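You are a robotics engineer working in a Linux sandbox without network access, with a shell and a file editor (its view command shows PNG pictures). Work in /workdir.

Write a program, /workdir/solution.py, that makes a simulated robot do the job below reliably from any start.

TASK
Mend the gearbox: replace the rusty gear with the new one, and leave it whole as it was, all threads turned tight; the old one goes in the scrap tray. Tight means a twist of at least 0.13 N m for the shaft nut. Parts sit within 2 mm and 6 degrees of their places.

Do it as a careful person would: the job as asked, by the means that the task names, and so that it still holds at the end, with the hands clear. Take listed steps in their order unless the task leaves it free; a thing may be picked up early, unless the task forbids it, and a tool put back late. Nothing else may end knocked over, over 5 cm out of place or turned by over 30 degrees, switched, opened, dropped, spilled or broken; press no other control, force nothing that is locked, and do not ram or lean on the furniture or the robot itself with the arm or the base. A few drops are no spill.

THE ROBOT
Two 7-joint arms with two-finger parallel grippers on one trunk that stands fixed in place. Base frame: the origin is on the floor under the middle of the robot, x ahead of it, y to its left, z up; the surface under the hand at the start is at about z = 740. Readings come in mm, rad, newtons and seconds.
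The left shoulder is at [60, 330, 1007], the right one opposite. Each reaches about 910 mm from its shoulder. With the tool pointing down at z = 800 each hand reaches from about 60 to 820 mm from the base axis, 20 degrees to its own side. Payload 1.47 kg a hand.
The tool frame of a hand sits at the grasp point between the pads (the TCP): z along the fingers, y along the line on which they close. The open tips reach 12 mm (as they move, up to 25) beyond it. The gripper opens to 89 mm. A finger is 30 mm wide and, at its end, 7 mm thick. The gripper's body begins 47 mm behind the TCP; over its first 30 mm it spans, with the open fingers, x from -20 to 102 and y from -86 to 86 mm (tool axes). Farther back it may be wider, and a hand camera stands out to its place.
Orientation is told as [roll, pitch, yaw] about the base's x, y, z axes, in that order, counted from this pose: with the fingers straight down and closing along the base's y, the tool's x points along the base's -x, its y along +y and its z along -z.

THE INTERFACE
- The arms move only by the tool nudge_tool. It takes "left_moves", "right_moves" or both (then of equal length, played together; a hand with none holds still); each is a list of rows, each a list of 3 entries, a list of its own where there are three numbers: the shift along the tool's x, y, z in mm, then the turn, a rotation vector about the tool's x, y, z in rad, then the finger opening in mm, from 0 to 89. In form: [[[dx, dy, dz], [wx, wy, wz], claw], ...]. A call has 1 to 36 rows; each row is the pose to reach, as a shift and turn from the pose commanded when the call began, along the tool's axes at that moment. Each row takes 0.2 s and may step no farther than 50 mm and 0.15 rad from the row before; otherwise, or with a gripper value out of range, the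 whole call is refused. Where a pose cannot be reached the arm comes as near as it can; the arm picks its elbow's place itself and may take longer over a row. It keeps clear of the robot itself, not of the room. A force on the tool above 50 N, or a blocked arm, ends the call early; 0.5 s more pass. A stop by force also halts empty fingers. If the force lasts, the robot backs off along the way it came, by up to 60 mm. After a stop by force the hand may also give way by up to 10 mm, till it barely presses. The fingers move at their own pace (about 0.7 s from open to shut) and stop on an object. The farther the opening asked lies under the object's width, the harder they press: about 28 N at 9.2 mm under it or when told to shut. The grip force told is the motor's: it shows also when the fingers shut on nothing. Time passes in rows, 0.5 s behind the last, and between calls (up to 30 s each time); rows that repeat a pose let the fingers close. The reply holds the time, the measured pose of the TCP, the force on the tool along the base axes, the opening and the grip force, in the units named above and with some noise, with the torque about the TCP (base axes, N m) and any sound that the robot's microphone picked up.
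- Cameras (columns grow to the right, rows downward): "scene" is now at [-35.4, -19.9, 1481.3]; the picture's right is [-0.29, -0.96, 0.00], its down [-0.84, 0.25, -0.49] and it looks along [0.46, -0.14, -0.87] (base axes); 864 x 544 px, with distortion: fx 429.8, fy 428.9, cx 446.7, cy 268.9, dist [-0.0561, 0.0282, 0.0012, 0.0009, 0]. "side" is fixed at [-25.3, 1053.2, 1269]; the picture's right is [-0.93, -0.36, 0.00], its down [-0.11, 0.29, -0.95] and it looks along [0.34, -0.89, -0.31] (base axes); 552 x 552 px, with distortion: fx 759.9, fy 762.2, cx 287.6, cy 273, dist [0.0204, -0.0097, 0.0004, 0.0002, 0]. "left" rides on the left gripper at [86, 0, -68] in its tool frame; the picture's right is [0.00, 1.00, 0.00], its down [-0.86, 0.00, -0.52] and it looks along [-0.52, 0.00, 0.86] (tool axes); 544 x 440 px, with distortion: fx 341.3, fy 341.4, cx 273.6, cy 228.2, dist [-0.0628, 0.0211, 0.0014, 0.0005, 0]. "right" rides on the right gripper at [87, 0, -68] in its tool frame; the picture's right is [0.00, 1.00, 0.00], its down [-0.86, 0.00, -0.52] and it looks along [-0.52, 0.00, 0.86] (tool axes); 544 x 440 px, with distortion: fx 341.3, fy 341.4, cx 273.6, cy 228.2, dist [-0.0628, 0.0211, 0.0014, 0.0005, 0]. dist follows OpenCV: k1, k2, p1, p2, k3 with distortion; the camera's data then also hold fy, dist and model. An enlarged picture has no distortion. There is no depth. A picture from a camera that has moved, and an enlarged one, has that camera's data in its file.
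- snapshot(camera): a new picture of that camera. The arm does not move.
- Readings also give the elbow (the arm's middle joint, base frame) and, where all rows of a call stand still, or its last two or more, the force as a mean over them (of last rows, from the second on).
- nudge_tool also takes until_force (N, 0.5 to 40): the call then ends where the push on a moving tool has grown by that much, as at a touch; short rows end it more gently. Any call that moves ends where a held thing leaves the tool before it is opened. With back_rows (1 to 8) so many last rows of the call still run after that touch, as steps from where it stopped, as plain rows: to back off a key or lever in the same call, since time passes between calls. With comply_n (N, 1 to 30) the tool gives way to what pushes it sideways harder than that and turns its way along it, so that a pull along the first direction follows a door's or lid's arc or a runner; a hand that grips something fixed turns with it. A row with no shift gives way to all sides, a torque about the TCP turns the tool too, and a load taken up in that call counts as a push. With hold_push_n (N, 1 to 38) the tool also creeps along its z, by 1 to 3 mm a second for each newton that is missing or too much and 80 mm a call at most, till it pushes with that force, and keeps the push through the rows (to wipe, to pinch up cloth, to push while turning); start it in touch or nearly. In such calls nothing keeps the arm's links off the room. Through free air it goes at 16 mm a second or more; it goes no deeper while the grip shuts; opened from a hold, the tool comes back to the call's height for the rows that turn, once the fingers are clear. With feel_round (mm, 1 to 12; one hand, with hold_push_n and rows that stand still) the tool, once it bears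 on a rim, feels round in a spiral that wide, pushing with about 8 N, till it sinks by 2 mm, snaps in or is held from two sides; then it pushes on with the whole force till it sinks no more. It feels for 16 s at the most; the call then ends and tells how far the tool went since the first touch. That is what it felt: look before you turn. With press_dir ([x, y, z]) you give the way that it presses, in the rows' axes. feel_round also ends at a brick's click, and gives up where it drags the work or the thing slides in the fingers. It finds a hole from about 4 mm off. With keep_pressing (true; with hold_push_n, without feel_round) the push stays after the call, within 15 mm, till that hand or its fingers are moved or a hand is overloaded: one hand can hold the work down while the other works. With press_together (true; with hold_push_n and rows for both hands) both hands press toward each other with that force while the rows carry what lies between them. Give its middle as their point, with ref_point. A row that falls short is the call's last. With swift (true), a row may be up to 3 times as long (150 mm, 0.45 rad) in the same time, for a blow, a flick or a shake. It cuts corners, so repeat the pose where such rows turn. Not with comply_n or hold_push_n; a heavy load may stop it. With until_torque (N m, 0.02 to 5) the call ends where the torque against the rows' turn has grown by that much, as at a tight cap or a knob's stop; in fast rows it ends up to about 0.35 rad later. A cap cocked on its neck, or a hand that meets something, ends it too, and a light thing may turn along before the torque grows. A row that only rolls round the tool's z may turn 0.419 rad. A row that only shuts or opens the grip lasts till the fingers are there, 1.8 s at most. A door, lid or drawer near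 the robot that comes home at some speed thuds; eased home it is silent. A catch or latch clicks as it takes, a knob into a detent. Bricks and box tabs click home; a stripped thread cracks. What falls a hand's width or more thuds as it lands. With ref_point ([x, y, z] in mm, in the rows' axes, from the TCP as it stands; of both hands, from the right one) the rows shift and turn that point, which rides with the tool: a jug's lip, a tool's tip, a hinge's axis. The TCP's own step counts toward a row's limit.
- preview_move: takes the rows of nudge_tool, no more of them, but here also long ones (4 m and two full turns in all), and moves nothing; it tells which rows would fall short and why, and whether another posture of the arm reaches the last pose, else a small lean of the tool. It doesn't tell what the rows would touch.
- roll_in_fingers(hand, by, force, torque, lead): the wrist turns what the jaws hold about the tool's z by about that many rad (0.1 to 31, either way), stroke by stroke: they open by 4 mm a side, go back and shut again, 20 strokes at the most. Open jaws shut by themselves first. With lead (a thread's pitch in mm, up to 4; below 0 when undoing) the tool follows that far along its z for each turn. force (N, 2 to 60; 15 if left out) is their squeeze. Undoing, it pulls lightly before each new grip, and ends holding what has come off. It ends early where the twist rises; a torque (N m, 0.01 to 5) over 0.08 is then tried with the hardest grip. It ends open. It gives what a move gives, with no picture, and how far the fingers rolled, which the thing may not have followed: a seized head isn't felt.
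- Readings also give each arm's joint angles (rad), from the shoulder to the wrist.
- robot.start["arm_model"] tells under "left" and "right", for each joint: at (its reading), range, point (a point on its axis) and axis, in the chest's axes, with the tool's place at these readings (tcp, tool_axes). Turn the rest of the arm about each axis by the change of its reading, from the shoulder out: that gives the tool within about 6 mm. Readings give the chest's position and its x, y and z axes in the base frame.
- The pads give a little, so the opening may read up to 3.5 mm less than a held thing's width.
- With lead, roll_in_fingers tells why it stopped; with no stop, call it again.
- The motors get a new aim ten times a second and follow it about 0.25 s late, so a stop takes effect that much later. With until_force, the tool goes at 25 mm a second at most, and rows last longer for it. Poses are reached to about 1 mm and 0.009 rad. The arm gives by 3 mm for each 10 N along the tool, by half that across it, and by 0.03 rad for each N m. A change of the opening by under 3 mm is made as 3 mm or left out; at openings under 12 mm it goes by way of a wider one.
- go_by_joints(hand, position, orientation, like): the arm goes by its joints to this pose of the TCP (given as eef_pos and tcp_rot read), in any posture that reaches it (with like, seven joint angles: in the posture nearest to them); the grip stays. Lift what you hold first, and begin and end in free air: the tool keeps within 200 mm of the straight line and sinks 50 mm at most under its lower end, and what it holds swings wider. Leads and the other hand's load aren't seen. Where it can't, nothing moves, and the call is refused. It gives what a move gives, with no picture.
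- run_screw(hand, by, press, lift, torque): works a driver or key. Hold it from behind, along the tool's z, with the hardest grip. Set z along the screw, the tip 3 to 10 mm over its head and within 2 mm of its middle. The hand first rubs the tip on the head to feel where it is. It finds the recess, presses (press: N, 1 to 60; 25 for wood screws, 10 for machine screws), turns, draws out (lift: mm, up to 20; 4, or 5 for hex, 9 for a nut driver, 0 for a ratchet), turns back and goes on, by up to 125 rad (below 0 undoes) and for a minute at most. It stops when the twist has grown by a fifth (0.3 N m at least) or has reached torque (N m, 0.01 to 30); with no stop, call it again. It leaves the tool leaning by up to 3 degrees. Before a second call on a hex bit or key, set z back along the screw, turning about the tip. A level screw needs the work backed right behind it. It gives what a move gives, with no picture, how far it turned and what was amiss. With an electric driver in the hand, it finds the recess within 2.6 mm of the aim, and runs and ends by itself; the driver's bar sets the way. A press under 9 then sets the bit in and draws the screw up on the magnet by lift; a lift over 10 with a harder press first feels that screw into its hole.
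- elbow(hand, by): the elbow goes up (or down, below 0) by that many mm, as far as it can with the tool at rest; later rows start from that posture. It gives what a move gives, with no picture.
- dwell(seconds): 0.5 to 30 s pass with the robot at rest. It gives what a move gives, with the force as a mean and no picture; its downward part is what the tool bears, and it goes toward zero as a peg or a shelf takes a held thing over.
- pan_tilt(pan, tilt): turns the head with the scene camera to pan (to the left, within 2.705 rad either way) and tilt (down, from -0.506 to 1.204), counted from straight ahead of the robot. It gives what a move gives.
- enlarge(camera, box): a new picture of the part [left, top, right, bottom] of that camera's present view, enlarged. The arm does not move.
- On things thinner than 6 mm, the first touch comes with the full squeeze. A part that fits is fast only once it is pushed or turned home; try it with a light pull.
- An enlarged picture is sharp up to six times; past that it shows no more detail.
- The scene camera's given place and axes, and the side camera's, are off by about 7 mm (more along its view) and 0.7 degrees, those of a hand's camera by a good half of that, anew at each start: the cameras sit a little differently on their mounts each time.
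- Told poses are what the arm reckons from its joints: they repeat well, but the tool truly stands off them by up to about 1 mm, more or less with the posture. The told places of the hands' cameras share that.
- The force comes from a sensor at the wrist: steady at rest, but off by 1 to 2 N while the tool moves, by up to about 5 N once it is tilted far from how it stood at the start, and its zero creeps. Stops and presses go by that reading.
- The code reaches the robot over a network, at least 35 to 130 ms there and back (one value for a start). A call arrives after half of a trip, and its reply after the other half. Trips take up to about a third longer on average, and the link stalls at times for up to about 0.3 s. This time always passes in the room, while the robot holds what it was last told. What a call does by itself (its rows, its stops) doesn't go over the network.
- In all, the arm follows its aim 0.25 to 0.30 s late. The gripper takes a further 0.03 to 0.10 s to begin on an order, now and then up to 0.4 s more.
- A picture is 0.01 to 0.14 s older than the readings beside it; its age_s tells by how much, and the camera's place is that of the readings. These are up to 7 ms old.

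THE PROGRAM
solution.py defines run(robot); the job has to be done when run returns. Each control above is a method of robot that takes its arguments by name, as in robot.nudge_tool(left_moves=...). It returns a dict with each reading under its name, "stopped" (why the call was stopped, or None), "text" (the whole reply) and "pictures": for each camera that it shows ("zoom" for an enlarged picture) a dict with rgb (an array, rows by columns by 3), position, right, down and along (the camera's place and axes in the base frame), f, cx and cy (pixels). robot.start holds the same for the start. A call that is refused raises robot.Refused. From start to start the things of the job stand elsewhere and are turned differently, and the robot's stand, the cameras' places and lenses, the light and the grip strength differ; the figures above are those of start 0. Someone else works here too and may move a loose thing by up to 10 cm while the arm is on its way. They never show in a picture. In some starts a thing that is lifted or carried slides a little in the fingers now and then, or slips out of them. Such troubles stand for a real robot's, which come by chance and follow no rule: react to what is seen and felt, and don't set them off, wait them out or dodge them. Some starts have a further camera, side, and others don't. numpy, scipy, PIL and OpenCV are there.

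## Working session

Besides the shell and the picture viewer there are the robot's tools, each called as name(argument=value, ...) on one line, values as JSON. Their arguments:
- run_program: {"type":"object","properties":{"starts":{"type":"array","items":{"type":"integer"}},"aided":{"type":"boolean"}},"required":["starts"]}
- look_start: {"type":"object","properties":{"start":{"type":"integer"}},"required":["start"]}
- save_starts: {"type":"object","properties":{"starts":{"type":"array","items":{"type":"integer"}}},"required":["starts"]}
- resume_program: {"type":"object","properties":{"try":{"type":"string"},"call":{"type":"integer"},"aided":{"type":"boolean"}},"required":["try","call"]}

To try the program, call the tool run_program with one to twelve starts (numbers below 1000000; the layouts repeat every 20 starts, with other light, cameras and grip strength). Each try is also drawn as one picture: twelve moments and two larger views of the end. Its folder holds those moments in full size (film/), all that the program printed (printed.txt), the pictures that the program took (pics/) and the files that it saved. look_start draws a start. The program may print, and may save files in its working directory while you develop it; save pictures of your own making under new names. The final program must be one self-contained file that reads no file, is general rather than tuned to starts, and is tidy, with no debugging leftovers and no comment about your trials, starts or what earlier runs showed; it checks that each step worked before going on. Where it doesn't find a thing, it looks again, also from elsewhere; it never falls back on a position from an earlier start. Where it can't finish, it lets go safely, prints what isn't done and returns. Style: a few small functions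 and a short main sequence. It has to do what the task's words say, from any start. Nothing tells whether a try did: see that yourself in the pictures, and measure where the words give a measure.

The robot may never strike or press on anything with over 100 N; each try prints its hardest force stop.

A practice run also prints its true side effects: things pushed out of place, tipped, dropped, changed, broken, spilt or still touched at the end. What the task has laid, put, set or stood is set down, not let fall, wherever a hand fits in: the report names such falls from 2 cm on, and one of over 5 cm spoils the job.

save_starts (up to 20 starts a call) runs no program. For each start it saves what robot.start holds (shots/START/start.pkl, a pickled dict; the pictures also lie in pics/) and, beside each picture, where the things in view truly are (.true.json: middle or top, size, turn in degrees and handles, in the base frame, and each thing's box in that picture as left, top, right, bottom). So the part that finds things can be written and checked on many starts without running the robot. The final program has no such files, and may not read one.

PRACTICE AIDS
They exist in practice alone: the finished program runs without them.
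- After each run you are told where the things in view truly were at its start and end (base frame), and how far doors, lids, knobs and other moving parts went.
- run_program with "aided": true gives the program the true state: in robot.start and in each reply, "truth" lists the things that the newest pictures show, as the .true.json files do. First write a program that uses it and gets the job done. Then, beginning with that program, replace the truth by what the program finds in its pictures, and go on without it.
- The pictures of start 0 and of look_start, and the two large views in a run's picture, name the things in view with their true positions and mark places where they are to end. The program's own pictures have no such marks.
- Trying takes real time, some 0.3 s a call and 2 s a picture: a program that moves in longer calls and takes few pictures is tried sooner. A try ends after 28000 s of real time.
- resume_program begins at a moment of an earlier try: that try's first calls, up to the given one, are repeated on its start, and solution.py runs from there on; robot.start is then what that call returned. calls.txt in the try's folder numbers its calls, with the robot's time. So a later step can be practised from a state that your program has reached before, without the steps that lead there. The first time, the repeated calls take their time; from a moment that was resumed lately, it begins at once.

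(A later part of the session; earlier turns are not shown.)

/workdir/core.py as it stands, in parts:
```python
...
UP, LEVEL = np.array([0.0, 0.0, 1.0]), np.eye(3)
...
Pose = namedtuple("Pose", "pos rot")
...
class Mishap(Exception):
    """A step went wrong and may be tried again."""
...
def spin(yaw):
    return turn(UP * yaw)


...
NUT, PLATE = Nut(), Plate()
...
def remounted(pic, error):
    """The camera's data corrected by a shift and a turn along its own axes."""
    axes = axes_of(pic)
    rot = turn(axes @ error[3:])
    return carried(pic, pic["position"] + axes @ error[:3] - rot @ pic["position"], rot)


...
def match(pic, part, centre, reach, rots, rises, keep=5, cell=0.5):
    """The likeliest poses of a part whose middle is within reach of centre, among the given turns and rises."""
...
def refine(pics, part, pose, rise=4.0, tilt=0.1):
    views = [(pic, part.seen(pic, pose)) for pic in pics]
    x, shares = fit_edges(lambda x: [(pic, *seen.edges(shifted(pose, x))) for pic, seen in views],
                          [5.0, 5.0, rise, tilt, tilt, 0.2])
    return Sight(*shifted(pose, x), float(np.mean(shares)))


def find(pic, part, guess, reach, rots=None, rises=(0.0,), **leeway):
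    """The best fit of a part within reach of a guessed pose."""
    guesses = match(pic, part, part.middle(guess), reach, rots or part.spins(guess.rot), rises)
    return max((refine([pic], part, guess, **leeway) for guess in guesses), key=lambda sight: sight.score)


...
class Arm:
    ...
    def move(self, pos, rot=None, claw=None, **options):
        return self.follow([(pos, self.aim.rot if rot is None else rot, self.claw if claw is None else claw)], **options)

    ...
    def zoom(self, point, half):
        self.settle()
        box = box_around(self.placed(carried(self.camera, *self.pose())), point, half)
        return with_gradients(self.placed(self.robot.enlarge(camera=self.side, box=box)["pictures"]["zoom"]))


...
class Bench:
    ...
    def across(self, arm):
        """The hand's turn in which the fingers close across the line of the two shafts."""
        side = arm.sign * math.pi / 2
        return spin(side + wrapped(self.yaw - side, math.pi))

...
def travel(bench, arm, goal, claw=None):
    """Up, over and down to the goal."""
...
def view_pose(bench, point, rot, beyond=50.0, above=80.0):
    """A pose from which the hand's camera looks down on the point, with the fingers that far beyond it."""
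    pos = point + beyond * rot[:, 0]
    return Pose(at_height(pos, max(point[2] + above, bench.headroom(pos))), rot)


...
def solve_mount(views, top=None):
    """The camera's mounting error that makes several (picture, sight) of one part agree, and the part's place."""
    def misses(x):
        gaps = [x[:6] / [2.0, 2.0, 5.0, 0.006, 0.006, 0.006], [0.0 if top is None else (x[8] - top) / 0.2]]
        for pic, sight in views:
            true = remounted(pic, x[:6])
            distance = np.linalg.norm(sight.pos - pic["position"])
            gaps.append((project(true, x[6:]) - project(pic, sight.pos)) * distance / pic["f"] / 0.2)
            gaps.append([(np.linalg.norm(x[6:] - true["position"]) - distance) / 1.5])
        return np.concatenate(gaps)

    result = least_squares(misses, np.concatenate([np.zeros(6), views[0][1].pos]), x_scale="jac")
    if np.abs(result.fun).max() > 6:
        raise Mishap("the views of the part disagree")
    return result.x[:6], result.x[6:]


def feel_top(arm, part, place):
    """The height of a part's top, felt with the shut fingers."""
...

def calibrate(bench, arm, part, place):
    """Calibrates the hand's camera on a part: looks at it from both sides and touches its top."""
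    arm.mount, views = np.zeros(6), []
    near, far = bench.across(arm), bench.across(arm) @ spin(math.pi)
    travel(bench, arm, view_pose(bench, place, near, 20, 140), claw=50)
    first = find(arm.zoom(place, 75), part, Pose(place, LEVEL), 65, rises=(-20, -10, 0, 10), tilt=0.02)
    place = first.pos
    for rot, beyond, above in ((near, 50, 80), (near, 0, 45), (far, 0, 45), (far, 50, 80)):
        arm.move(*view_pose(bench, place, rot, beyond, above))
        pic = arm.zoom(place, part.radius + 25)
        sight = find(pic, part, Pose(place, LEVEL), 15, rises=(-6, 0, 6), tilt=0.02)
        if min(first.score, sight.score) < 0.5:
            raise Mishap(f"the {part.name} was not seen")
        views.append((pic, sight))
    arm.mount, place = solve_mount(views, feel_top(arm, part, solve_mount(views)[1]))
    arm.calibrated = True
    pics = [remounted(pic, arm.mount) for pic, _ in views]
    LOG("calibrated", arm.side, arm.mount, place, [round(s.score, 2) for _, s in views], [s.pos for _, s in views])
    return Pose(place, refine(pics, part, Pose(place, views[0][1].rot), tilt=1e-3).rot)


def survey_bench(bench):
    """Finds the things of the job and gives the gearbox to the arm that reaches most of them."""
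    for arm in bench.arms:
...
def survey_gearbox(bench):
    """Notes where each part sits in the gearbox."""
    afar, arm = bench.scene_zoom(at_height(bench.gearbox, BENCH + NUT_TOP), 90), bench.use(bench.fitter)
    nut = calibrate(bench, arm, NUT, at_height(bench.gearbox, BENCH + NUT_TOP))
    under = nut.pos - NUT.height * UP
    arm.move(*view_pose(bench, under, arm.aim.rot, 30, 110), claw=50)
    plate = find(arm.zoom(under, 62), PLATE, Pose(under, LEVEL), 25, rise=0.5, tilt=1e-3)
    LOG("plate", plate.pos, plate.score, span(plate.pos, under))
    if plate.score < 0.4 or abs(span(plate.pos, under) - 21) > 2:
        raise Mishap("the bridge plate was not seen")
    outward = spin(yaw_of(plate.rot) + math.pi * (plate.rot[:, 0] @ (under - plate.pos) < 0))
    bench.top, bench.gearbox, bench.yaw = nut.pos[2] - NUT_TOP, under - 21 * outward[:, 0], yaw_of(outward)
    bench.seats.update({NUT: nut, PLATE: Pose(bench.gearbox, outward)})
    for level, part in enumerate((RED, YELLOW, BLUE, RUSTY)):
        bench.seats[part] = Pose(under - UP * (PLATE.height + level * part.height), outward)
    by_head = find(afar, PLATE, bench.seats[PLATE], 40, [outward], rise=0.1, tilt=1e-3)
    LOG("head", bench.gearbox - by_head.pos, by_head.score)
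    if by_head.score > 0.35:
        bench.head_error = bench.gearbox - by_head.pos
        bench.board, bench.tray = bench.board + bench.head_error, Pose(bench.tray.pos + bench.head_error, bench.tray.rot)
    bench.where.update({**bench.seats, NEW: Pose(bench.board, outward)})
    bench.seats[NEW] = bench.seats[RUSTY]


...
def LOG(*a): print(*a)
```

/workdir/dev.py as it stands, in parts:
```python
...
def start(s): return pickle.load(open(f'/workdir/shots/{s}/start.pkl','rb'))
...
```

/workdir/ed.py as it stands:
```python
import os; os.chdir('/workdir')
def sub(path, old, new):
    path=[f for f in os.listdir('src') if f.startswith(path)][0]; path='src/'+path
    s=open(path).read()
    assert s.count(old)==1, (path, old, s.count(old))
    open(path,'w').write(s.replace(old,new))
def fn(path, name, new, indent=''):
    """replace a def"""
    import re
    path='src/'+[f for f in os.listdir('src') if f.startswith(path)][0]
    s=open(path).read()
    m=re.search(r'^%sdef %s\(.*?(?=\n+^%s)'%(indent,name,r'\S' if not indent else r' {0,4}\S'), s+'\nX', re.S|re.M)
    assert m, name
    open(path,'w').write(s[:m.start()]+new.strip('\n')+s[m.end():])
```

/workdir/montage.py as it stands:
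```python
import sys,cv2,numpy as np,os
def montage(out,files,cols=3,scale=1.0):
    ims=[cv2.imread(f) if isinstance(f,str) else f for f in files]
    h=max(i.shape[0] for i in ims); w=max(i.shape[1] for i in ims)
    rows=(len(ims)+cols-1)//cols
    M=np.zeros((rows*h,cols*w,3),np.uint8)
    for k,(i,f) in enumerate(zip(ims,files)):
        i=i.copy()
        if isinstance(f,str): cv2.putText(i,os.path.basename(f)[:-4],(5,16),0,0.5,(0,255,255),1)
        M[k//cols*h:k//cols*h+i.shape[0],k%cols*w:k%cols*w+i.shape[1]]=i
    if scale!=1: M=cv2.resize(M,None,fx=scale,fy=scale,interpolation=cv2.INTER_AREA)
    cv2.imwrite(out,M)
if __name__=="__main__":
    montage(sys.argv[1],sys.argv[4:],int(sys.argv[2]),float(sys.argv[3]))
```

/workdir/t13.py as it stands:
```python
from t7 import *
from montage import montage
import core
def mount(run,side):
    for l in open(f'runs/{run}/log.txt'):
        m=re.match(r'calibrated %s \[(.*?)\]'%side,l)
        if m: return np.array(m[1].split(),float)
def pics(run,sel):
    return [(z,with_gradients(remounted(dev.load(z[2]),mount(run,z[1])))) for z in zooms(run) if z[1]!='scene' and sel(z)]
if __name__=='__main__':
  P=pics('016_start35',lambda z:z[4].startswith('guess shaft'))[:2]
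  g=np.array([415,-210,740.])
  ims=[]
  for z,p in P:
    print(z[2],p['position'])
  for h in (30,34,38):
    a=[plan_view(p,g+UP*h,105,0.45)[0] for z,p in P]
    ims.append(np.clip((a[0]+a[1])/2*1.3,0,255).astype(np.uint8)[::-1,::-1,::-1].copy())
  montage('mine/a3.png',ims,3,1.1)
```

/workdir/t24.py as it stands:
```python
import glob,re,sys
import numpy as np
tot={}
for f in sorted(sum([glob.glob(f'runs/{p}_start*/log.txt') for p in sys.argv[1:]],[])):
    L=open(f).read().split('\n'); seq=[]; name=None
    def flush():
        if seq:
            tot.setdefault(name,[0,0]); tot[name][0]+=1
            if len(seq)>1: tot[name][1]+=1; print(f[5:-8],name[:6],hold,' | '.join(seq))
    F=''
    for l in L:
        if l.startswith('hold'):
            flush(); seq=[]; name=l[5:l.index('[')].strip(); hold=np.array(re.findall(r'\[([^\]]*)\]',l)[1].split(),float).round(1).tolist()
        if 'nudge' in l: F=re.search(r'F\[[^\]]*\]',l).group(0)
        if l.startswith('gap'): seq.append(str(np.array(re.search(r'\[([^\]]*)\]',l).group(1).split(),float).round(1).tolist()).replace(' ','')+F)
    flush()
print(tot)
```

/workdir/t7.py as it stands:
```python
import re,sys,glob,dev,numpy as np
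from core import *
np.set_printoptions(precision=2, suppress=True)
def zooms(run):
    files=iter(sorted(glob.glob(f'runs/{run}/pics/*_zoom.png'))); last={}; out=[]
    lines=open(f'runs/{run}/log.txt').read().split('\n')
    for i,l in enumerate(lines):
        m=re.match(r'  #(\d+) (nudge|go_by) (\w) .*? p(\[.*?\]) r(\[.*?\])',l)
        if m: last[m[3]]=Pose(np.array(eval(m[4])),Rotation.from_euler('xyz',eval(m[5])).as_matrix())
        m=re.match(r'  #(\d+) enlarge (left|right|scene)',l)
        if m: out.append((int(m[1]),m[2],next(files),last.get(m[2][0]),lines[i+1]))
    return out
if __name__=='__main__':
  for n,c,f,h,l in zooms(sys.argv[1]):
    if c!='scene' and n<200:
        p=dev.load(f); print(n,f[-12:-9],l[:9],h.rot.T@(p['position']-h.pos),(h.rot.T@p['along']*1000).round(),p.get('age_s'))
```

```bash
cd /workdir; ./sl 026_start100 | sed -n '/STEP fit the red/,/STEP tighten/p' | grep -v "^ #.*go_by" | head -40; echo; ./sl 026_start110 | grep -B8 -A8 "not seen"; python3 t24.py 026; grep -h twists runs/026_*/log.txt
```

```text
STEP fit the red
look red [ 355.791 -269.945 746.126] -90.0 0.0 0.98 [-0.08 -0.09]
plan 0.3 back 0.3 yaw -90 tilt 0 dip 0 [ 0. 0. -16.235]
 #169 nudge r 7 {'force': 6.0} t289.9 p[355.9,-269.5,762.3] r[-0.002,0.002,-1.57] F[0.6,0.1,0.5] o71.5 j7 -1.419 
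 TRUE red [416.0, -131.0, 879.0] -90.0 1
hold red [ 0.289 -0.031 -9.584] [-0.175 0.039 0.089] [ 0.7 0. -0.1] 0.89
 TRUE red [415.0, -131.0, 838.0] -86.0 0
 #175 nudge r 10 {'force': 5.0} t298.1 p[415.3,-130.4,846.5] r[-0.002,0.002,-1.57] F[0.3,-0.3,-1.5] o58.0 j7 -1.072 row 8 force
 TRUE red [415.0, -131.0, 826.0] -86.0 0
gap [0.218 0.197 4.967]
look red [ 415.693 -130.632 825.76 ] -86.3 0.0 0.73 [-0.1 -0.1]
seated red [-0.254 0.61 0.312] 0.0 3.8
STEP fit the bridge plate
look bridge plate [276.043 -41.361 743.623] -90.2 0.0 1.0 [-0.16 -0.01]
plan 0.6 back 0.6 yaw -90 tilt 0 dip 0 [ 0. 0. -22.18]
 #184 nudge r 5 {'force': 6.0} t308.6 p[276.7,-41.0,765.5] r[-0.002,0.0,-1.578] F[0.6,-0.4,0.6] o39.1 j7 -0.464 
 TRUE shaft nut [301.0, -111.0, 747.0] 64.0 0
 TRUE bridge plate [311.0, -69.0, 744.0] -65.0 180
MISHAP the bridge plate has left the fingers
look bridge plate [ 369.652 -112.739 734.123] -90.1 0.0 0.57 [-0.06 0.01]
guess bridge plate 67 [(([311., -69., 743.]), 1, 0.98)]
look bridge plate [311.606 -69.029 743.561] 114.5 0.0 1.0 [-0.15 -0.01]
plan 2.7 back 0.7 yaw -66 tilt 0 dip 0 [ 8. 0. -22.242]
 #199 nudge r 5 {'force': 6.0} t326.4 p[308.4,-61.8,769.9] r[-0.002,0.0,-1.145] F[0.3,-0.1,1.2] o39.1 j7 -1.047 row 5 force
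spot bridge plate [ 279.089 -185.886 739.949]
 TRUE bridge plate [279.0, -187.0, 758.0] -90.0 180
 #203 nudge r 9 {'force': 3.0} t332.4 p[278.9,-178.4,769.9] r[-0.001,-0.005,-1.571] F[1.0,-0.2,1.1] o26.0 j7 -1.229 row 7 force
 TRUE bridge plate [279.0, -187.0, 745.0] -90.0 180
look bridge plate [ 279.12 -186.828 744.123] -90.3 0.0 1.0 [-0.14 -0.01]
 #209 nudge r 5 {'force': 6.0} t339.9 p[279.3,-187.0,765.7] r[0.0,0.0,-1.578] F[0.7,-0.2,0.6] o38.4 j7 -1.244 
 TRUE bridge plate [415.0, -110.0, 874.0] -90.0 179
hold bridge plate [ -0.302 0.084 -16.344] [-0.097 0.266 0.832] [-0. 0.5 -0.4] 0.95
 TRUE bridge plate [415.0, -111.0, 862.0] -90.0 180
 #215 nudge r 13 {'force': 5.0} t348.9 p[415.1,-110.4,857.7] r[0.004,0.0,-1.569] F[0.4,-0.4,0.6] o26.0 j7 -1.026 row 13 force
 TRUE bridge plate [415.0, -110.0, 837.0] -90.0 180
gap [ 0.009 -0.212 0.407]
look bridge plate [ 415.482 -110.331 835.848] -90.1 0.0 0.91 [-0.09 -0.06]
seated bridge plate [ 0.445 0.393 -0.601] 0.0 -0.1
STEP tighten the nut

 TRUE rusty gear [312.0, -379.0, 790.0] -137.0 1
 #112 nudge r 20 {'force': 3.0} t206.5 p[311.8,-379.4,773.3] r[0.0,0.002,-2.393] F[0.6,-0.5,0.3] o42.8 j7 -0.915 row 18 force
 TRUE rusty gear [313.0, -379.0, 751.0] -137.0 1
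look rusty gear [ 311.936 -378.696 750.06 ] -137.1 0.0 0.76 [0.24 0.22]
tray (([ 310.971, -379.536, 775. ]), 87.87889862060547, np.float64(0.8788220723470053))
STEP fit the new gear
 #120 go_by r 0 t215.3 p[300.0,-480.2,1120.1] r[-0.002,0.002,-1.569] F[0.4,0.3,-0.5] o57.2 j7 -2.121 
look new gear [365.035 267.336 770.845] -88.6 0.0 0.93 [-0.07 -0.06]
MISHAP the new gear was not seen
 #139 go_by l 0 t240.6 p[300.2,479.7,1120.1] r[0.004,0.002,1.574] F[0.7,-0.4,-0.3] o62.0 j7 -2.114 
look new gear [364.297 276.152 766.136] -88.6 0.0 1.0 [-0.09 -0.06]
 #144 nudge r 6 {'force': 6.0} t250.3 p[365.2,276.0,787.2] r[0.0,0.0,-1.55] F[0.6,-0.1,-0.2] o54.5 j7 -0.836 
 TRUE new gear [415.0, -130.0, 875.0] -90.0 1
hold new gear [ -1.218 -0.143 -13.757] [-0.948 0.755 0.907] [ 0.5 -0.5 -0. ] 0.74
 TRUE new gear [415.0, -132.0, 843.0] -90.0 1
 #150 nudge r 19 {'force': 5.0} t262.1 p[414.3,-131.5,806.8] r[0.002,0.003,-1.574] F[0.1,0.4,-0.3] o42.8 j7 -1.422 row 19 force
 TRUE new gear [415.0, -131.0, 787.0] -90.0 0
026_start102 blue-r [-0.4, -0.1, 0.2] [0.5,0.8,15.4]F[0.0,1.4,-1.1] | [0.2,0.8,0.8]F[-0.4,0.8,0.7]
026_start105 blue-r [0.3, 0.0, -0.4] [0.1,0.3,19.1]F[0.2,1.0,-1.4] | [0.2,0.4,12.4]F[0.1,1.1,-1.8] | [0.2,0.6,-0.8]F[-0.3,1.5,0.1]
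026_start105 yellow [0.1, -0.7, -0.2] [0.1,-0.6,23.2]F[-0.2,1.1,0.0] | [-0.2,-0.2,23.0]F[-0.2,0.2,-1.5] | [0.4,-0.1,22.1]F[-0.4,0.5,-0.1] | [-0.2,1.2,-1.1]F[1.3,-0.3,-1.8]
026_start108 new ge [0.5, 0.7, -0.1] [0.0,-0.0,48.2]F[0.3,-0.4,0.0] | [0.0,-0.2,48.0]F[-0.2,0.2,0.1] | [-0.1,0.5,-0.9]F[0.1,0.8,1.0]
026_start109 new ge [-0.9, -0.0, 0.9] [-0.2,0.4,19.7]F[0.3,1.2,-0.9] | [0.0,0.8,-0.1]F[0.2,1.0,0.5]
026_start111 new ge [-0.9, 0.2, 0.7] [0.2,0.6,49.2]F[0.0,0.0,-0.7] | [-0.1,0.1,-0.5]F[-0.2,0.3,0.4]
{'new gear': [12, 3], 'blue-ringed gear': [12, 2], 'yellow-ringed gear': [12, 1], 'red-ringed gear': [12, 0], 'bridge plate': [12, 0], 'shaft nut': [12, 0]}
twists [0.02 0.14 0.15 0.19 0.21 0.28 0.3 ]
twists [0.01 0.11 0.13 0.17 0.23 0.26]
twists [0.01 0.16 0.15 0.22 0.25 0.27]
twists [0.01 0.09 0.15 0.14 0.14 0.21 0.28]
twists [0.01 0.11 0.12 0.17 0.21 0.22 0.28]
twists [0.02 0.17 0.11 0.21 0.19 0.25 0.3 ]
twists [0.   0.09 0.15 0.15 0.19 0.26 0.21]
twists [0.01 0.1  0.15 0.18 0.18 0.18 0.18 0.25 0.28]
twists [0.03 0.12 0.15 0.18 0.2  0.29 0.33]
twists [0.02 0.17 0.15 0.16 0.22 0.26 0.29]
twists [0.01 0.1  0.13 0.15 0.19 0.12 0.16 0.27 0.28]
twists [0.02 0.11 0.19 0.2  0.25 0.24 0.29]
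```

```bash
cd /workdir && cat > t28.py <<'E'
from t13 import *
ims=[z[2] for z in zooms('026_start110') if z[1]=='left']
ims+=[z[2] for z in zooms('026_start100') if z[4].startswith('look bridge') and z[4].split(']')[1].split()[2]=='1.0'][:2]
print(ims)
montage('mine/b3.png',ims,4,0.8)
E
python3 t28.py | tail -c 300; grep -B19 "not seen" runs/026_start110/log.txt | grep "nudge\|TRUE" | cut -c1-100
```

```text
['runs/026_start110/pics/148_zoom.png', 'runs/026_start110/pics/151_zoom.png', 'runs/026_start110/pics/154_zoom.png', 'runs/026_start110/pics/158_zoom.png', 'runs/026_start110/pics/161_zoom.png', 'runs/026_start100/pics/213_zoom.png', 'runs/026_start100/pics/229_zoom.png']
  #121 nudge l 10  t217.9 p[363.3,324.1,853.1] r[0.005,-0.004,1.571] F[0.9,-0.2,0.1] T[0.02,0.11,0.0
  #124 nudge l 3  t220.4 p[364.4,287.5,917.6] r[0.0,-0.004,1.571] F[0.9,0.3,0.2] T[-0.06,0.12,0.02] 
  #127 nudge l 2  t222.8 p[364.6,316.9,857.5] r[0.0,0.0,1.571] F[0.9,0.1,-0.4] T[-0.01,0.13,0.01] o5
  #130 nudge l 2  t225.1 p[365.5,266.4,835.2] r[-0.002,-0.003,1.571] F[0.7,-0.1,-0.2] T[0.01,0.1,0.0
  #133 nudge l 22  t231.4 p[364.5,266.7,835.0] r[0.002,-0.002,-1.564] F[0.9,-0.3,-0.2] T[0.03,0.14,0
```

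View /workdir/mine/b3.png

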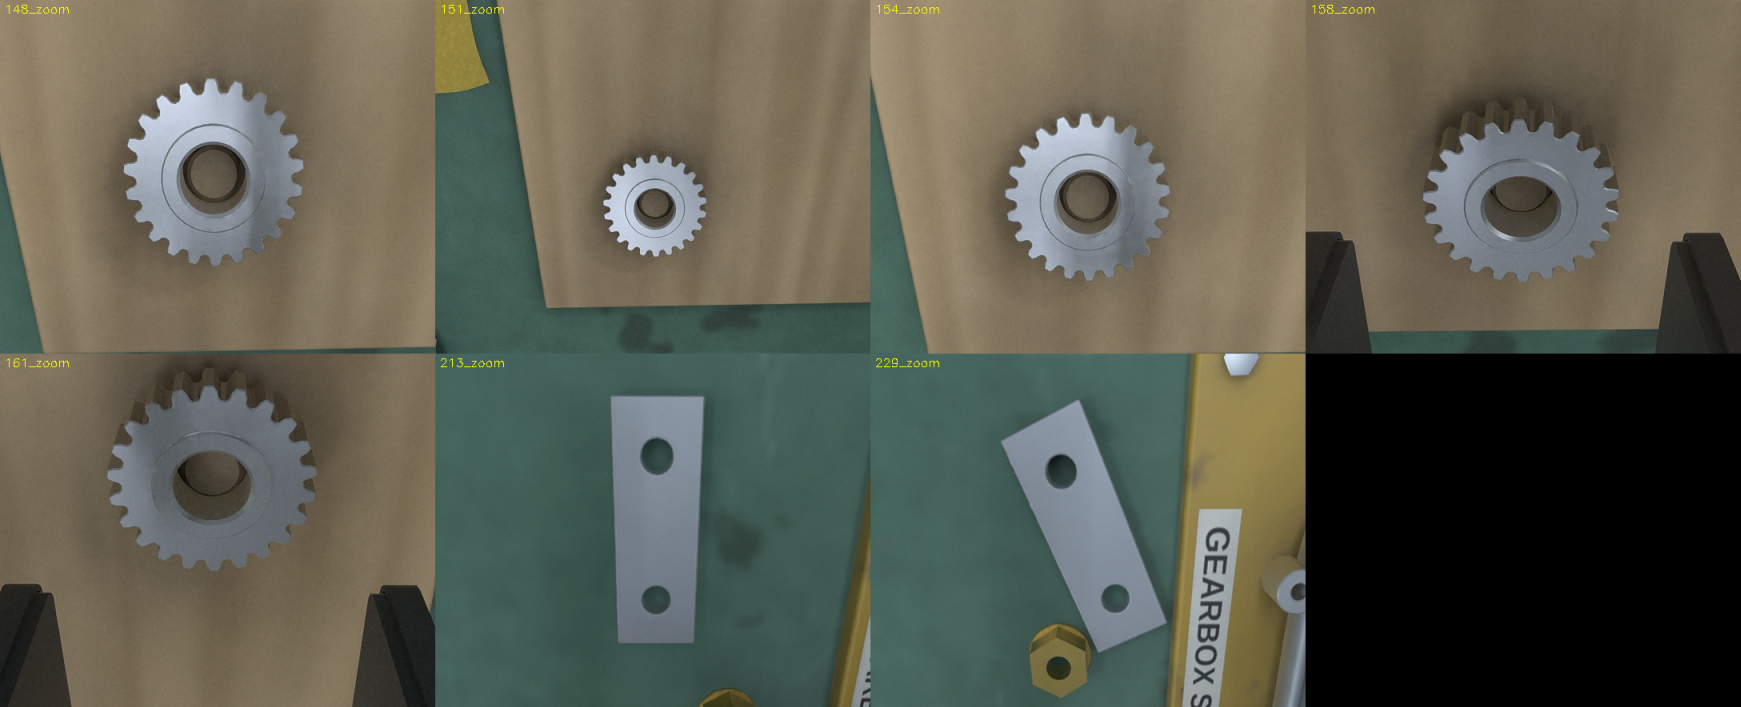

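```bash
cd /workdir && python3 - <<'E'
import glob,re,numpy as np
np.set_printoptions(precision=1,suppress=True,linewidth=200)
M={};H={}
for f in sorted(glob.glob('runs/0[12]*/log.txt')):
    s=f.split('start')[1].split('/')[0]
    for l in open(f):
        m=re.match(r'calibrated (\w+) \[(.*?)\]',l)
        if m: M[s,m[1]]=np.array(m[2].split(),float)*[1,1,1,1000,1000,1000]
        m=re.match(r'head \[(.*?)\] (.*)',l)
        if m: H[s]=np.array(m[1].split()+[float(m[2])*100],float)
A=np.array(list(M.values())); print(len(A),A.mean(0),A.std(0),np.abs(A).max(0))
for k in sorted(M,key=lambda k:-np.linalg.norm(M[k]/[2,2,5,6,6,6]))[:5]: print(k,M[k])
A=np.array(list(H.values())); print(len(A),A.mean(0),A.std(0))
for k in sorted(H,key=lambda k:-np.linalg.norm(H[k][:3]))[:5]: print(k,H[k])
print(np.sort(A[:,3]))
E
```

```text
77 [ 0.2  0.3 -0.2 -0.5  0.2 -0. ] [2.  2.  5.  2.8 2.7 3.8] [ 5.4  5.5 13.3  9.   7.  11. ]
('1', 'left') [ 0.2  5.4 -3.5 -9.  -2.   7. ]
('101', 'left') [-1.3  5.5  2.8 -8.  -3.   4. ]
('47', 'right') [ 5.  -1.   1.2  2.   7.  10. ]
('115', 'right') [-5.4  0.7  1.6 -1.  -7.   2. ]
('49', 'left') [ 2.5  3.3 -8.1 -5.   2.   5. ]
55 [-2.1  1.5 -0.  62.6] [ 9.6  8.1  0.  11. ]
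29 [-25.9  -1.8  -0.   59.9]
46 [-25.2  -3.4  -0.   62.4]
115 [-7.6 20.1 -0.  61.6]
41 [ 8.6 18.  -0.  76.8]
42 [-19.6  -1.2  -0.   54.5]
[37.1 41.8 41.9 43.6 45.9 46.  46.1 48.  49.2 51.9 52.2 53.  53.5 54.5 55.1 56.6 57.1 58.6 59.3 59.9 60.1 60.6 60.7 61.6 61.6 62.  62.4 62.6 62.9 64.1 64.4 64.6 66.  66.7 67.2 67.7 69.2 69.6 70.7
 71.5 72.7 72.7 73.2 74.2 74.7 74.7 75.8 76.3 76.4 76.8 76.8 76.8 77.3 78.3 78.3]
```

```bash
cd /workdir && cat > e3.py <<'E'
from ed import *
fn('f','calibrate','''def calibrate(bench, arm, part, place):
    """Calibrates the hand's camera on a part: looks at it from both sides and touches its top."""
    def sighting(guess, reach):
        pic = arm.zoom(guess, part.radius + reach + 10)
        sight = find(pic, part, Pose(guess, LEVEL), reach, rises=(-20, -10, 0, 10, 20), tilt=0.02)
        if sight.score < 0.5:
            raise Mishap(f"the {part.name} was not seen")
        return pic, sight

    arm.mount, views = np.zeros(6), []
    near, far = bench.across(arm), bench.across(arm) @ spin(math.pi)
    travel(bench, arm, view_pose(bench, place, near, 20, 140), claw=50)
    place = guess = sighting(place, 65)[1].pos
    for rot, beyond, above, reach in ((near, 50, 80, 15), (near, 0, 45, 15), (far, 0, 45, 35), (far, 50, 80, 15)):
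        arm.move(*view_pose(bench, place, rot, beyond, above))
        views.append(sighting(guess, reach))
        guess = views[-1][1].pos
    arm.mount, place = solve_mount(views, feel_top(arm, part, solve_mount(views)[1]))
    arm.calibrated = True
    pics = [remounted(pic, arm.mount) for pic, _ in views]
    LOG("calibrated", arm.side, arm.mount, place, [round(s.score, 2) for _, s in views], [s.pos for _, s in views])
    return Pose(place, refine(pics, part, Pose(place, views[0][1].rot), tilt=1e-3).rot)
''')
sub('f','np.abs(result.fun).max() > 6','np.abs(result.fun[6:]).max() > 6')
sub('f','bench.seats[PLATE], 40, [outward]','bench.seats[PLATE], 50, [outward]')
E
python3 e3.py && cat > inj3.py <<'E'

class Skew:
    """adds a large mounting error to every camera"""
    def __init__(self, robot):
        self._r, self.Refused = robot, robot.Refused
        rng = np.random.default_rng(int(robot.start["left_eef_pos"][0] * 10))
        self.err = {c: rng.normal(size=6) * np.array([2, 2, 5, .004, .004, .004]) * k for c, k in (("left", 2), ("right", 2), ("scene", 3.5))}
        LOG("SKEW", self.err)
        self.start = dict(robot.start, pictures={c: remounted(p, self.err[c]) for c, p in robot.start["pictures"].items() if c in self.err})
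    def __getattr__(self, name):
        f = getattr(self._r, name)
        def call(**kw):
            r = f(**kw)
            if "camera" in kw:
                r = dict(r, pictures={c: remounted(p, self.err[kw["camera"]]) for c, p in r["pictures"].items()})
            return r
        return call
_run = run
def run(robot):
    _run(Skew(robot))
E
./mk inj3.py; grep -h calibrated runs/026_*/log.txt | sed 's/.*\] \[\(0\.[0-9]*, .*\)\] \[array.*/\1/' | cut -c1-40 | head -20
```

```text
0.95, 0.93, 0.87, 0.88
0.92, 0.89, 0.9, 0.92
0.95, 0.84, 0.81, 0.99
0.92, 0.91, 0.9, 0.89
0.93, 0.83, 0.83, 0.95
0.93, 0.92, 0.85, 0.85
0.96, 0.84, 0.8, 0.99
0.87, 0.92, 0.94, 0.93
0.93, 0.82, 0.81, 0.98
0.9, 0.87, 0.92, 0.89
0.86, 0.83, 0.91, 0.86
0.91, 0.78, 0.89, 0.93
0.88, 0.87, 0.88, 0.84
0.94, 0.84, 0.82, 0.98
0.91, 0.88, 0.9, 0.92
0.92, 0.92, 0.84, 0.89
0.88, 0.9, 0.81, 0.85
```

run_program(starts=[110,112,114,116,117,119,121,127], aided=true)

```text
start 110: the program ran to its end; ended at 432 s after 246 calls; force stops 0; side effects: none; picture: runs/027_start110/film.png
truly, at the start (base frame, mm): new gear middle [365.0, 276.0, 766.0], turned -89.0 degrees; blue-ringed gear middle [415.0, -131.0, 799.0], turned -90.0 degrees; yellow-ringed gear middle [415.0, -131.0, 812.0], turned -90.0 degrees; red-ringed gear middle [415.0, -131.0, 825.0], turned -90.0 degrees; bridge plate middle [415.0, -110.0, 836.0], turned -90.0 degrees; shaft nut middle [415.0, -131.0, 848.0], turned -90.0 degrees; rusty gear middle [415.0, -131.0, 786.0], turned -90.0 degrees; scrap tray top [311.0, -380.0, 744.0], turned -92.0 degrees; gearbox case middle [415.0, -110.0, 796.0], turned -90.0 degrees; scrap tray middle [311.0, -380.0, 757.0], turned -92.0 degrees; spare gear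 board middle [326.0, 195.0, 752.0], turned -89.0 degrees; yellow wiping cloth middle [544.0, 191.0, 756.0], its own corners [[503.0, 228.0, 741.0], [589.0, 198.0, 741.0], [486.0, 136.0, 766.0], [437.0, 230.0, 742.0]], 32% lying open; gearbox leaflet middle [683.0, -84.0, 873.0], turned -91.0 degrees
truly, at the end (base frame, mm): new gear middle [415.0, -131.0, 786.0], turned -90.0 degrees; blue-ringed gear middle [415.0, -131.0, 799.0], turned -90.0 degrees; yellow-ringed gear middle [415.0, -131.0, 812.0], turned -91.0 degrees; red-ringed gear middle [415.0, -131.0, 825.0], turned -91.0 degrees; bridge plate middle [415.0, -110.0, 836.0], turned -91.0 degrees; shaft nut middle [415.0, -131.0, 848.0], turned 128.0 degrees; rusty gear middle [314.0, -382.0, 750.0], turned -137.0 degrees; scrap tray top [311.0, -380.0, 744.0], turned -92.0 degrees; scrap tray middle [311.0, -380.0, 757.0], turned -92.0 degrees; white wiping cloth middle [528.0, 421.0, 763.0], its own corners [[542.0, 331.0, 741.0], [554.0, 415.0, 741.0], [535.0, 505.0, 741.0], [524.0, 348.0, 749.0]], 18% lying open

start 112: the program ran to its end; ended at 458 s after 271 calls; force stops 0; side effects: none; picture: runs/027_start112/film.png
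truly, at the start (base frame, mm): new gear middle [405.0, 288.0, 766.0], turned -90.0 degrees; blue-ringed gear middle [465.0, -81.0, 799.0], turned -90.0 degrees; yellow-ringed gear middle [465.0, -81.0, 812.0], turned -90.0 degrees; red-ringed gear middle [465.0, -81.0, 825.0], turned -90.0 degrees; bridge plate middle [465.0, -60.0, 836.0], turned -90.0 degrees; shaft nut middle [465.0, -81.0, 848.0], turned -90.0 degrees; rusty gear middle [465.0, -81.0, 786.0], turned -90.0 degrees; scrap tray top [405.0, -335.0, 744.0], turned -77.0 degrees; scrap tray middle [405.0, -335.0, 757.0], turned -77.0 degrees; cloth tote middle [700.0, -435.0, 786.0], turned -90.0 degrees; spare gear board middle [365.0, 208.0, 752.0], turned -90.0 degrees; yellow wiping cloth middle [594.0, 241.0, 756.0], its own corners [[553.0, 278.0, 741.0], [639.0, 248.0, 741.0], [536.0, 186.0, 766.0], [487.0, 280.0, 742.0]], 32% lying open; gearbox case middle [465.0, -60.0, 796.0], turned -90.0 degrees; gearbox leaflet middle [725.0, -50.0, 873.0], turned -90.0 degrees; keeper bar middle [700.0, -632.0, 749.0], turned -90.0 degrees
truly, at the end (base frame, mm): new gear middle [465.0, -81.0, 786.0], turned -90.0 degrees; blue-ringed gear middle [465.0, -80.0, 799.0], turned -90.0 degrees; yellow-ringed gear middle [465.0, -80.0, 812.0], turned -90.0 degrees; red-ringed gear middle [465.0, -81.0, 825.0], turned -91.0 degrees; bridge plate middle [465.0, -59.0, 836.0], turned -91.0 degrees; shaft nut middle [465.0, -81.0, 848.0], turned 126.0 degrees; rusty gear middle [407.0, -334.0, 750.0], turned -122.0 degrees; scrap tray top [405.0, -335.0, 744.0], turned -77.0 degrees; scrap tray middle [405.0, -335.0, 757.0], turned -77.0 degrees

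start 114: the program ran to its end; ended at 428 s after 242 calls; force stops 0; side effects: none; picture: runs/027_start114/film.png
truly, at the start (base frame, mm): new gear middle [412.0, 543.0, 766.0], turned -86.0 degrees; blue-ringed gear middle [465.0, 119.0, 799.0], turned -90.0 degrees; yellow-ringed gear middle [465.0, 119.0, 812.0], turned -90.0 degrees; red-ringed gear middle [465.0, 119.0, 825.0], turned -90.0 degrees; bridge plate middle [465.0, 140.0, 836.0], turned -90.0 degrees; shaft nut middle [465.0, 119.0, 848.0], turned -90.0 degrees; rusty gear middle [465.0, 119.0, 786.0], turned -90.0 degrees; scrap tray top [378.0, -176.0, 744.0], turned -85.0 degrees; spare gear board middle [379.0, 460.0, 752.0], turned -86.0 degrees; gearbox case middle [465.0, 140.0, 796.0], turned -90.0 degrees; yellow wiping cloth middle [594.0, 441.0, 756.0], its own corners [[553.0, 478.0, 741.0], [639.0, 448.0, 741.0], [536.0, 386.0, 766.0], [487.0, 480.0, 742.0]], 32% lying open; scrap tray middle [378.0, -176.0, 757.0], turned -85.0 degrees; gearbox leaflet middle [737.0, 165.0, 873.0], turned -89.0 degrees; white wiping cloth middle [578.0, 671.0, 763.0], its own corners [[592.0, 581.0, 741.0], [603.0, 665.0, 741.0], [585.0, 755.0, 741.0], [574.0, 598.0, 749.0]], 18% lying open
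truly, at the end (base frame, mm): new gear middle [465.0, 120.0, 786.0], turned -91.0 degrees; blue-ringed gear middle [465.0, 119.0, 799.0], turned -90.0 degrees; yellow-ringed gear middle [465.0, 119.0, 812.0], turned -89.0 degrees; red-ringed gear middle [465.0, 119.0, 825.0], turned -90.0 degrees; bridge plate middle [465.0, 141.0, 836.0], turned -91.0 degrees; shaft nut middle [465.0, 119.0, 848.0], turned 126.0 degrees; rusty gear middle [377.0, -175.0, 750.0], turned -40.0 degrees; scrap tray top [378.0, -176.0, 744.0], turned -85.0 degrees; spare gear board middle [379.0, 460.0, 752.0], turned -86.0 degrees

start 116: the program ran to its end; ended at 420 s after 239 calls; force stops 0; side effects: none; picture: runs/027_start116/film.png
truly, at the start (base frame, mm): new gear middle [354.0, 268.0, 766.0], turned -89.0 degrees; blue-ringed gear middle [415.0, -131.0, 799.0], turned -90.0 degrees; yellow-ringed gear middle [415.0, -131.0, 812.0], turned -90.0 degrees; red-ringed gear middle [415.0, -131.0, 825.0], turned -90.0 degrees; bridge plate middle [415.0, -110.0, 836.0], turned -90.0 degrees; shaft nut middle [415.0, -131.0, 848.0], turned -90.0 degrees; rusty gear middle [415.0, -131.0, 786.0], turned -90.0 degrees; scrap tray top [304.0, -402.0, 744.0], turned -96.0 degrees; gearbox case middle [415.0, -110.0, 796.0], turned -90.0 degrees; spare gear board middle [316.0, 187.0, 752.0], turned -89.0 degrees; scrap tray middle [304.0, -402.0, 757.0], turned -96.0 degrees
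truly, at the end (base frame, mm): new gear middle [415.0, -131.0, 786.0], turned -90.0 degrees; blue-ringed gear middle [415.0, -131.0, 799.0], turned -90.0 degrees; yellow-ringed gear middle [415.0, -131.0, 812.0], turned -90.0 degrees; red-ringed gear middle [415.0, -131.0, 825.0], turned -90.0 degrees; bridge plate middle [416.0, -110.0, 836.0], turned -90.0 degrees; shaft nut middle [415.0, -131.0, 848.0], turned 126.0 degrees; rusty gear middle [305.0, -405.0, 750.0], turned -144.0 degrees; scrap tray top [304.0, -402.0, 744.0], turned -96.0 degrees; scrap tray middle [304.0, -402.0, 757.0], turned -96.0 degrees; white wiping cloth middle [528.0, 421.0, 763.0], its own corners [[542.0, 331.0, 741.0], [554.0, 415.0, 741.0], [535.0, 505.0, 741.0], [524.0, 348.0, 749.0]], 18% lying open

start 117: the program ran to its end; ended at 424 s after 248 calls; force stops 0; side effects: none; picture: runs/027_start117/film.png
truly, at the start (base frame, mm): new gear middle [411.0, 214.0, 766.0], turned -90.0 degrees; blue-ringed gear middle [465.0, -181.0, 799.0], turned -90.0 degrees; yellow-ringed gear middle [465.0, -181.0, 812.0], turned -90.0 degrees; red-ringed gear middle [465.0, -181.0, 825.0], turned -90.0 degrees; bridge plate middle [465.0, -160.0, 836.0], turned -90.0 degrees; shaft nut middle [465.0, -181.0, 848.0], turned -90.0 degrees; rusty gear middle [465.0, -181.0, 786.0], turned -90.0 degrees; scrap tray top [371.0, -376.0, 744.0], turned -108.0 degrees; spare gear board middle [371.0, 134.0, 752.0], turned -90.0 degrees; scrap tray middle [371.0, -376.0, 757.0], turned -108.0 degrees; gearbox case middle [465.0, -160.0, 796.0], turned -90.0 degrees; yellow wiping cloth middle [594.0, 141.0, 756.0], its own corners [[553.0, 178.0, 741.0], [639.0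, 148.0, 741.0], [536.0, 86.0, 766.0], [487.0, 180.0, 742.0]], 32% lying open
truly, at the end (base frame, mm): new gear middle [465.0, -181.0, 786.0], turned -90.0 degrees; blue-ringed gear middle [465.0, -181.0, 799.0], turned -90.0 degrees; yellow-ringed gear middle [465.0, -181.0, 812.0], turned -90.0 degrees; red-ringed gear middle [465.0, -181.0, 825.0], turned -91.0 degrees; bridge plate middle [465.0, -160.0, 836.0], turned -91.0 degrees; shaft nut middle [465.0, -181.0, 848.0], turned 113.0 degrees; rusty gear middle [372.0, -376.0, 750.0], turned -149.0 degrees; scrap tray top [371.0, -376.0, 744.0], turned -108.0 degrees; scrap tray middle [371.0, -376.0, 757.0], turned -108.0 degrees
Setback: the red-ringed gear has left the fingers

start 119: the program ran to its end; ended at 480 s after 271 calls; force stops 0; side effects: none; picture: runs/027_start119/film.png
truly, at the start (base frame, mm): new gear middle [575.0, 288.0, 766.0], turned -89.0 degrees; blue-ringed gear middle [615.0, -81.0, 799.0], turned -90.0 degrees; yellow-ringed gear middle [615.0, -81.0, 812.0], turned -90.0 degrees; red-ringed gear middle [615.0, -81.0, 825.0], turned -90.0 degrees; bridge plate middle [615.0, -60.0, 836.0], turned -90.0 degrees; shaft nut middle [615.0, -81.0, 848.0], turned -90.0 degrees; rusty gear middle [615.0, -81.0, 786.0], turned -90.0 degrees; scrap tray top [560.0, -319.0, 744.0], turned -97.0 degrees; spare gear board middle [537.0, 208.0, 752.0], turned -89.0 degrees
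truly, at the end (base frame, mm): new gear middle [615.0, -80.0, 786.0], turned -90.0 degrees; blue-ringed gear middle [615.0, -81.0, 799.0], turned -90.0 degrees; yellow-ringed gear middle [615.0, -81.0, 812.0], turned -90.0 degrees; red-ringed gear middle [615.0, -81.0, 825.0], turned -90.0 degrees; bridge plate middle [615.0, -60.0, 836.0], turned -90.0 degrees; shaft nut middle [615.0, -81.0, 848.0], turned 116.0 degrees; rusty gear middle [561.0, -318.0, 750.0], turned -142.0 degrees; scrap tray top [560.0, -319.0, 744.0], turned -97.0 degrees

start 121: the program ran to its end; ended at 352 s after 251 calls; force stops 2, the hardest at 58 N; side effects: none; picture: runs/027_start121/film.png
truly, at the start (base frame, mm): new gear middle [560.0, 341.0, 766.0], turned -94.0 degrees; blue-ringed gear middle [615.0, -31.0, 799.0], turned -90.0 degrees; yellow-ringed gear middle [615.0, -31.0, 812.0], turned -90.0 degrees; red-ringed gear middle [615.0, -31.0, 825.0], turned -90.0 degrees; bridge plate middle [615.0, -10.0, 836.0], turned -90.0 degrees; shaft nut middle [615.0, -31.0, 848.0], turned -90.0 degrees; rusty gear middle [615.0, -31.0, 786.0], turned -90.0 degrees; scrap tray top [540.0, -293.0, 744.0], turned -67.0 degrees; scrap tray middle [540.0, -293.0, 757.0], turned -67.0 degrees; spare gear board middle [514.0, 264.0, 752.0], turned -94.0 degrees; gearbox case middle [615.0, -10.0, 796.0], turned -90.0 degrees
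truly, at the end (base frame, mm): new gear middle [560.0, 341.0, 766.0], turned -94.0 degrees; blue-ringed gear middle [439.0, -185.0, 746.0], turned -90.0 degrees; yellow-ringed gear middle [436.0, 61.0, 746.0], turned -90.0 degrees; red-ringed gear middle [505.0, -146.0, 746.0], turned -92.0 degrees; bridge plate middle [475.0, -6.0, 744.0], turned -90.0 degrees; shaft nut middle [468.0, -74.0, 747.0], turned 150.0 degrees; rusty gear middle [615.0, -31.0, 787.0], turned -90.0 degrees; scrap tray top [540.0, -293.0, 744.0], turned -67.0 degrees
Setback: the shaft nut has left the fingers
Setback: the shaft nut has left the fingers
Setback: it found no way there; nothing moved
Setback: the rusty gear was not seen
Setback: stopped in row 4 (right hand): the force on the tool passed its limit at 58 N (the readings are from after the stop); the commanded pose is now the measured one
Setback: the rusty gear was not seen
Setback: the rusty gear was not seen
Setback: the rusty gear was not seen
Setback: the rusty gear was not seen
Setback: stopped in row 4 (right hand): the force on the tool passed its limit at 50 N (the readings are from after the stop); the commanded pose is now the measured one
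Giving up: too many setbacks. Not done: put the rusty gear in the scrap tray, fit the new gear, fit the blue-ringed gear, fit the yellow-ringed gear, fit the red-ringed gear, fit the bridge plate, tighten the nut, take the hands away.

start 127: the program ran to its end; ended at 279 s after 177 calls; force stops 0; side effects: none; picture: runs/027_start127/film.png
truly, at the start (base frame, mm): new gear middle [599.0, 329.0, 766.0], turned -90.0 degrees; blue-ringed gear middle [665.0, -81.0, 799.0], turned -90.0 degrees; yellow-ringed gear middle [665.0, -81.0, 812.0], turned -90.0 degrees; red-ringed gear middle [665.0, -81.0, 825.0], turned -90.0 degrees; bridge plate middle [665.0, -60.0, 836.0], turned -90.0 degrees; shaft nut middle [665.0, -81.0, 848.0], turned -90.0 degrees; rusty gear middle [665.0, -81.0, 786.0], turned -90.0 degrees; scrap tray top [555.0, -332.0, 744.0], turned -74.0 degrees; scrap tray middle [555.0, -332.0, 757.0], turned -74.0 degrees; spare gear board middle [559.0, 249.0, 752.0], turned -90.0 degrees
truly, at the end (base frame, mm): new gear middle [604.0, 189.0, 758.0], turned -90.0 degrees; blue-ringed gear middle [513.0, 53.0, 746.0], turned -90.0 degrees; yellow-ringed gear middle [540.0, -190.0, 746.0], turned -90.0 degrees; red-ringed gear middle [533.0, -16.0, 746.0], turned -90.0 degrees; bridge plate middle [541.0, -115.0, 744.0], turned -89.0 degrees; shaft nut middle [561.0, -59.0, 747.0], turned 61.0 degrees; rusty gear middle [559.0, -334.0, 750.0], turned -124.0 degrees; scrap tray top [555.0, -332.0, 744.0], turned -74.0 degrees
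Setback: there is no room to lay the new gear down
Setback: there is no room to lay the new gear down
Setback: there is no room to lay the new gear down
Setback: there is no room to lay the new gear down
Setback: there is no room to lay the new gear down
Setback: there is no room to lay the new gear down
Setback: there is no room to lay the new gear down
Setback: there is no room to lay the new gear down
Giving up: too many setbacks. Not done: fit the new gear, fit the blue-ringed gear, fit the yellow-ringed gear, fit the red-ringed gear, fit the bridge plate, tighten the nut, take the hands away.
```

```bash
cd /workdir && for r in 121 127; do grep "SKEW\|^spotted\|^head\|^calibrated\|^spot " runs/027_start$r/log.txt | sed 's/array//g; s/  */ /g' | cut -c1-200 ; done; ./sl 027_start121 | sed -n '/STEP put the rusty/,$p' | head -30 | cut -c1-170; grep -B5 -m1 "58 N" runs/027_start121/log.txt | grep nudge | cut -c1-130
```

```text
SKEW {'left': ([-0.486, 2.468, -2.335, 0.007, -0.004, -0.012]), 'right': ([-4.765, -6.755, -7.042, -0.002, -0.013, 0. ]), 'scene': ([ 7.705, -8.46 , -10.768, 0.003, -0.032, -0.029])}
spotted [557.5 372.5 773. ] [ 569.2 -264.4 775. ] 0.5874923706054688 [645. 20. 754.]
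calibrated left [ 0.486 -5.243 -0.462 0.005 0.002 0.016] [615.311 -31.404 856.167] [0.93, 0.88, 0.9, 0.93] [([616.949, -26.21 , 859.682]), ([615.536, -25.674, 858.329]), ([615.075, -37.736, 857.712]),
head [-22.438 -32.832 -0.007] 0.5
spot shaft nut [503.358 -38.404 740.167]
spot shaft nut [499.358 53.596 740.167]
spot shaft nut [467.358 -74.404 740.167]
spot bridge plate [475.358 -6.404 740.167]
spot red-ringed gear [ 503.358 -146.404 740.167]
spot yellow-ringed gear [435.358 61.596 740.167]
spot blue-ringed gear [ 439.358 -186.404 740.167]
SKEW {'left': ([ 2.757, -2.209, -3.935, 0.015, 0.021, -0.02 ]), 'right': ([-4.494, 0.266, 22.699, -0.008, 0.014, 0.007]), 'scene': ([-6.474, -5.268, 0.388, 0.002, 0.001, 0.023])}
spotted [647.5 357.5 773. ] [ 569.294 -327.177 775. ] 0.28112055460611984 [720. -55. 754.]
calibrated right [ 1.908 1.957 -14.835 -0.002 0.002 0.002] [664.917 -80.67 856.01 ] [0.9, 0.94, 0.85, 0.93] [([662.875, -86.535, 842.07 ]), ([663.064, -86.482, 842.329]), ([666.921, -75.088, 842.525])
head [-43.863 -6.172 -0.003] 0.31710189502713865
spot shaft nut [560.668 -59.672 740.01 ]
spot bridge plate [ 540.668 -115.672 740.01 ]
spot red-ringed gear [532.668 -15.672 740.01 ]
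spot yellow-ringed gear [ 540.668 -191.672 740.01 ]
spot blue-ringed gear [512.668 52.328 740.01 ]
calibrated left [-5.115 2.303 -6.393 -0.004 -0.013 0.018] [598.77 328.952 773.121] [0.91, 0.83, 0.8, 0.96] [([592.522, 329.342, 766.66 ]), ([591.002, 329.244, 766.286]), ([606.398, 329.399, 766.89 ]),
spot new gear [604.668 188.328 752.01 ]
STEP put the rusty gear in the scrap tray
MISHAP it found no way there; nothing moved
 #136 go_by l 0 t239.8 p[299.8,480.1,1119.5] r[-0.002,0.005,1.569] F[0.2,-0.4,0.0] o72.4 j7 -2.126 
look rusty gear [602.8 -20.627 789.309] -90.2 0.0 0.66 [0.24 0.19]
MISHAP the rusty gear was not seen
look rusty gear [602.261 -20.349 789.262] -90.0 0.0 0.65 [0.24 0.18]
 #169 nudge r 4 t273.6 p[617.7,-30.1,877.2] r[-0.021,-0.007,1.569] F[-2.1,-0.4,3.7] o0.0 j7 2.077 row 4 force on the tool passed its limit at 58 N (th
MISHAP row 4 force on the tool passed its limit at 58 N (the readings are from after the stop)
look rusty gear [602.46 -20.328 789.044] -90.1 0.0 0.64 [0.24 0.19]
MISHAP the rusty gear was not seen
look rusty gear [602.482 -20.594 789.303] -73.6 0.0 0.64 [0.23 0.19]
MISHAP the rusty gear was not seen
look rusty gear [602.241 -20.53 789.234] -90.0 0.0 0.66 [0.24 0.19]
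MISHAP the rusty gear was not seen
look rusty gear [602.288 -20.47 789.204] -90.0 0.0 0.64 [0.23 0.19]
MISHAP the rusty gear was not seen
look rusty gear [602.439 -20.181 788.942] -73.6 0.0 0.64 [0.23 0.19]
 #246 nudge r 4 t343.1 p[615.2,-30.6,877.1] r[0.005,0.003,1.573] F[-0.6,1.1,2.2] o0.0 j7 2.059 row 4 force on the tool passed its limit at 50 N (the r
MISHAP row 4 force on the tool passed its limit at 50 N (the readings are from after the stop)
 #250 go_by r 0 t351.6 p[299.9,-479.7,1119.9] r[0.002,0.0,-1.574] F[0.1,0.1,0.0] o12.0 j7 -2.115 stops so far: 2, the hardest at 58 N
  #166 nudge r 2  t270.7 p[601.5,30.0,895.5] r[-0.003,0.005,1.567] F[0.2,0.2,0.0] T[-0.05,0.02,0.0] o50.0 j7 2.162 
  #169 nudge r 4  t273.6 p[617.7,-30.1,877.2] r[-0.021,-0.007,1.569] F[-2.1,-0.4,3.7] T[-0.05,0.05,0.0] o0.0 j7 2.077 stopped in r
```

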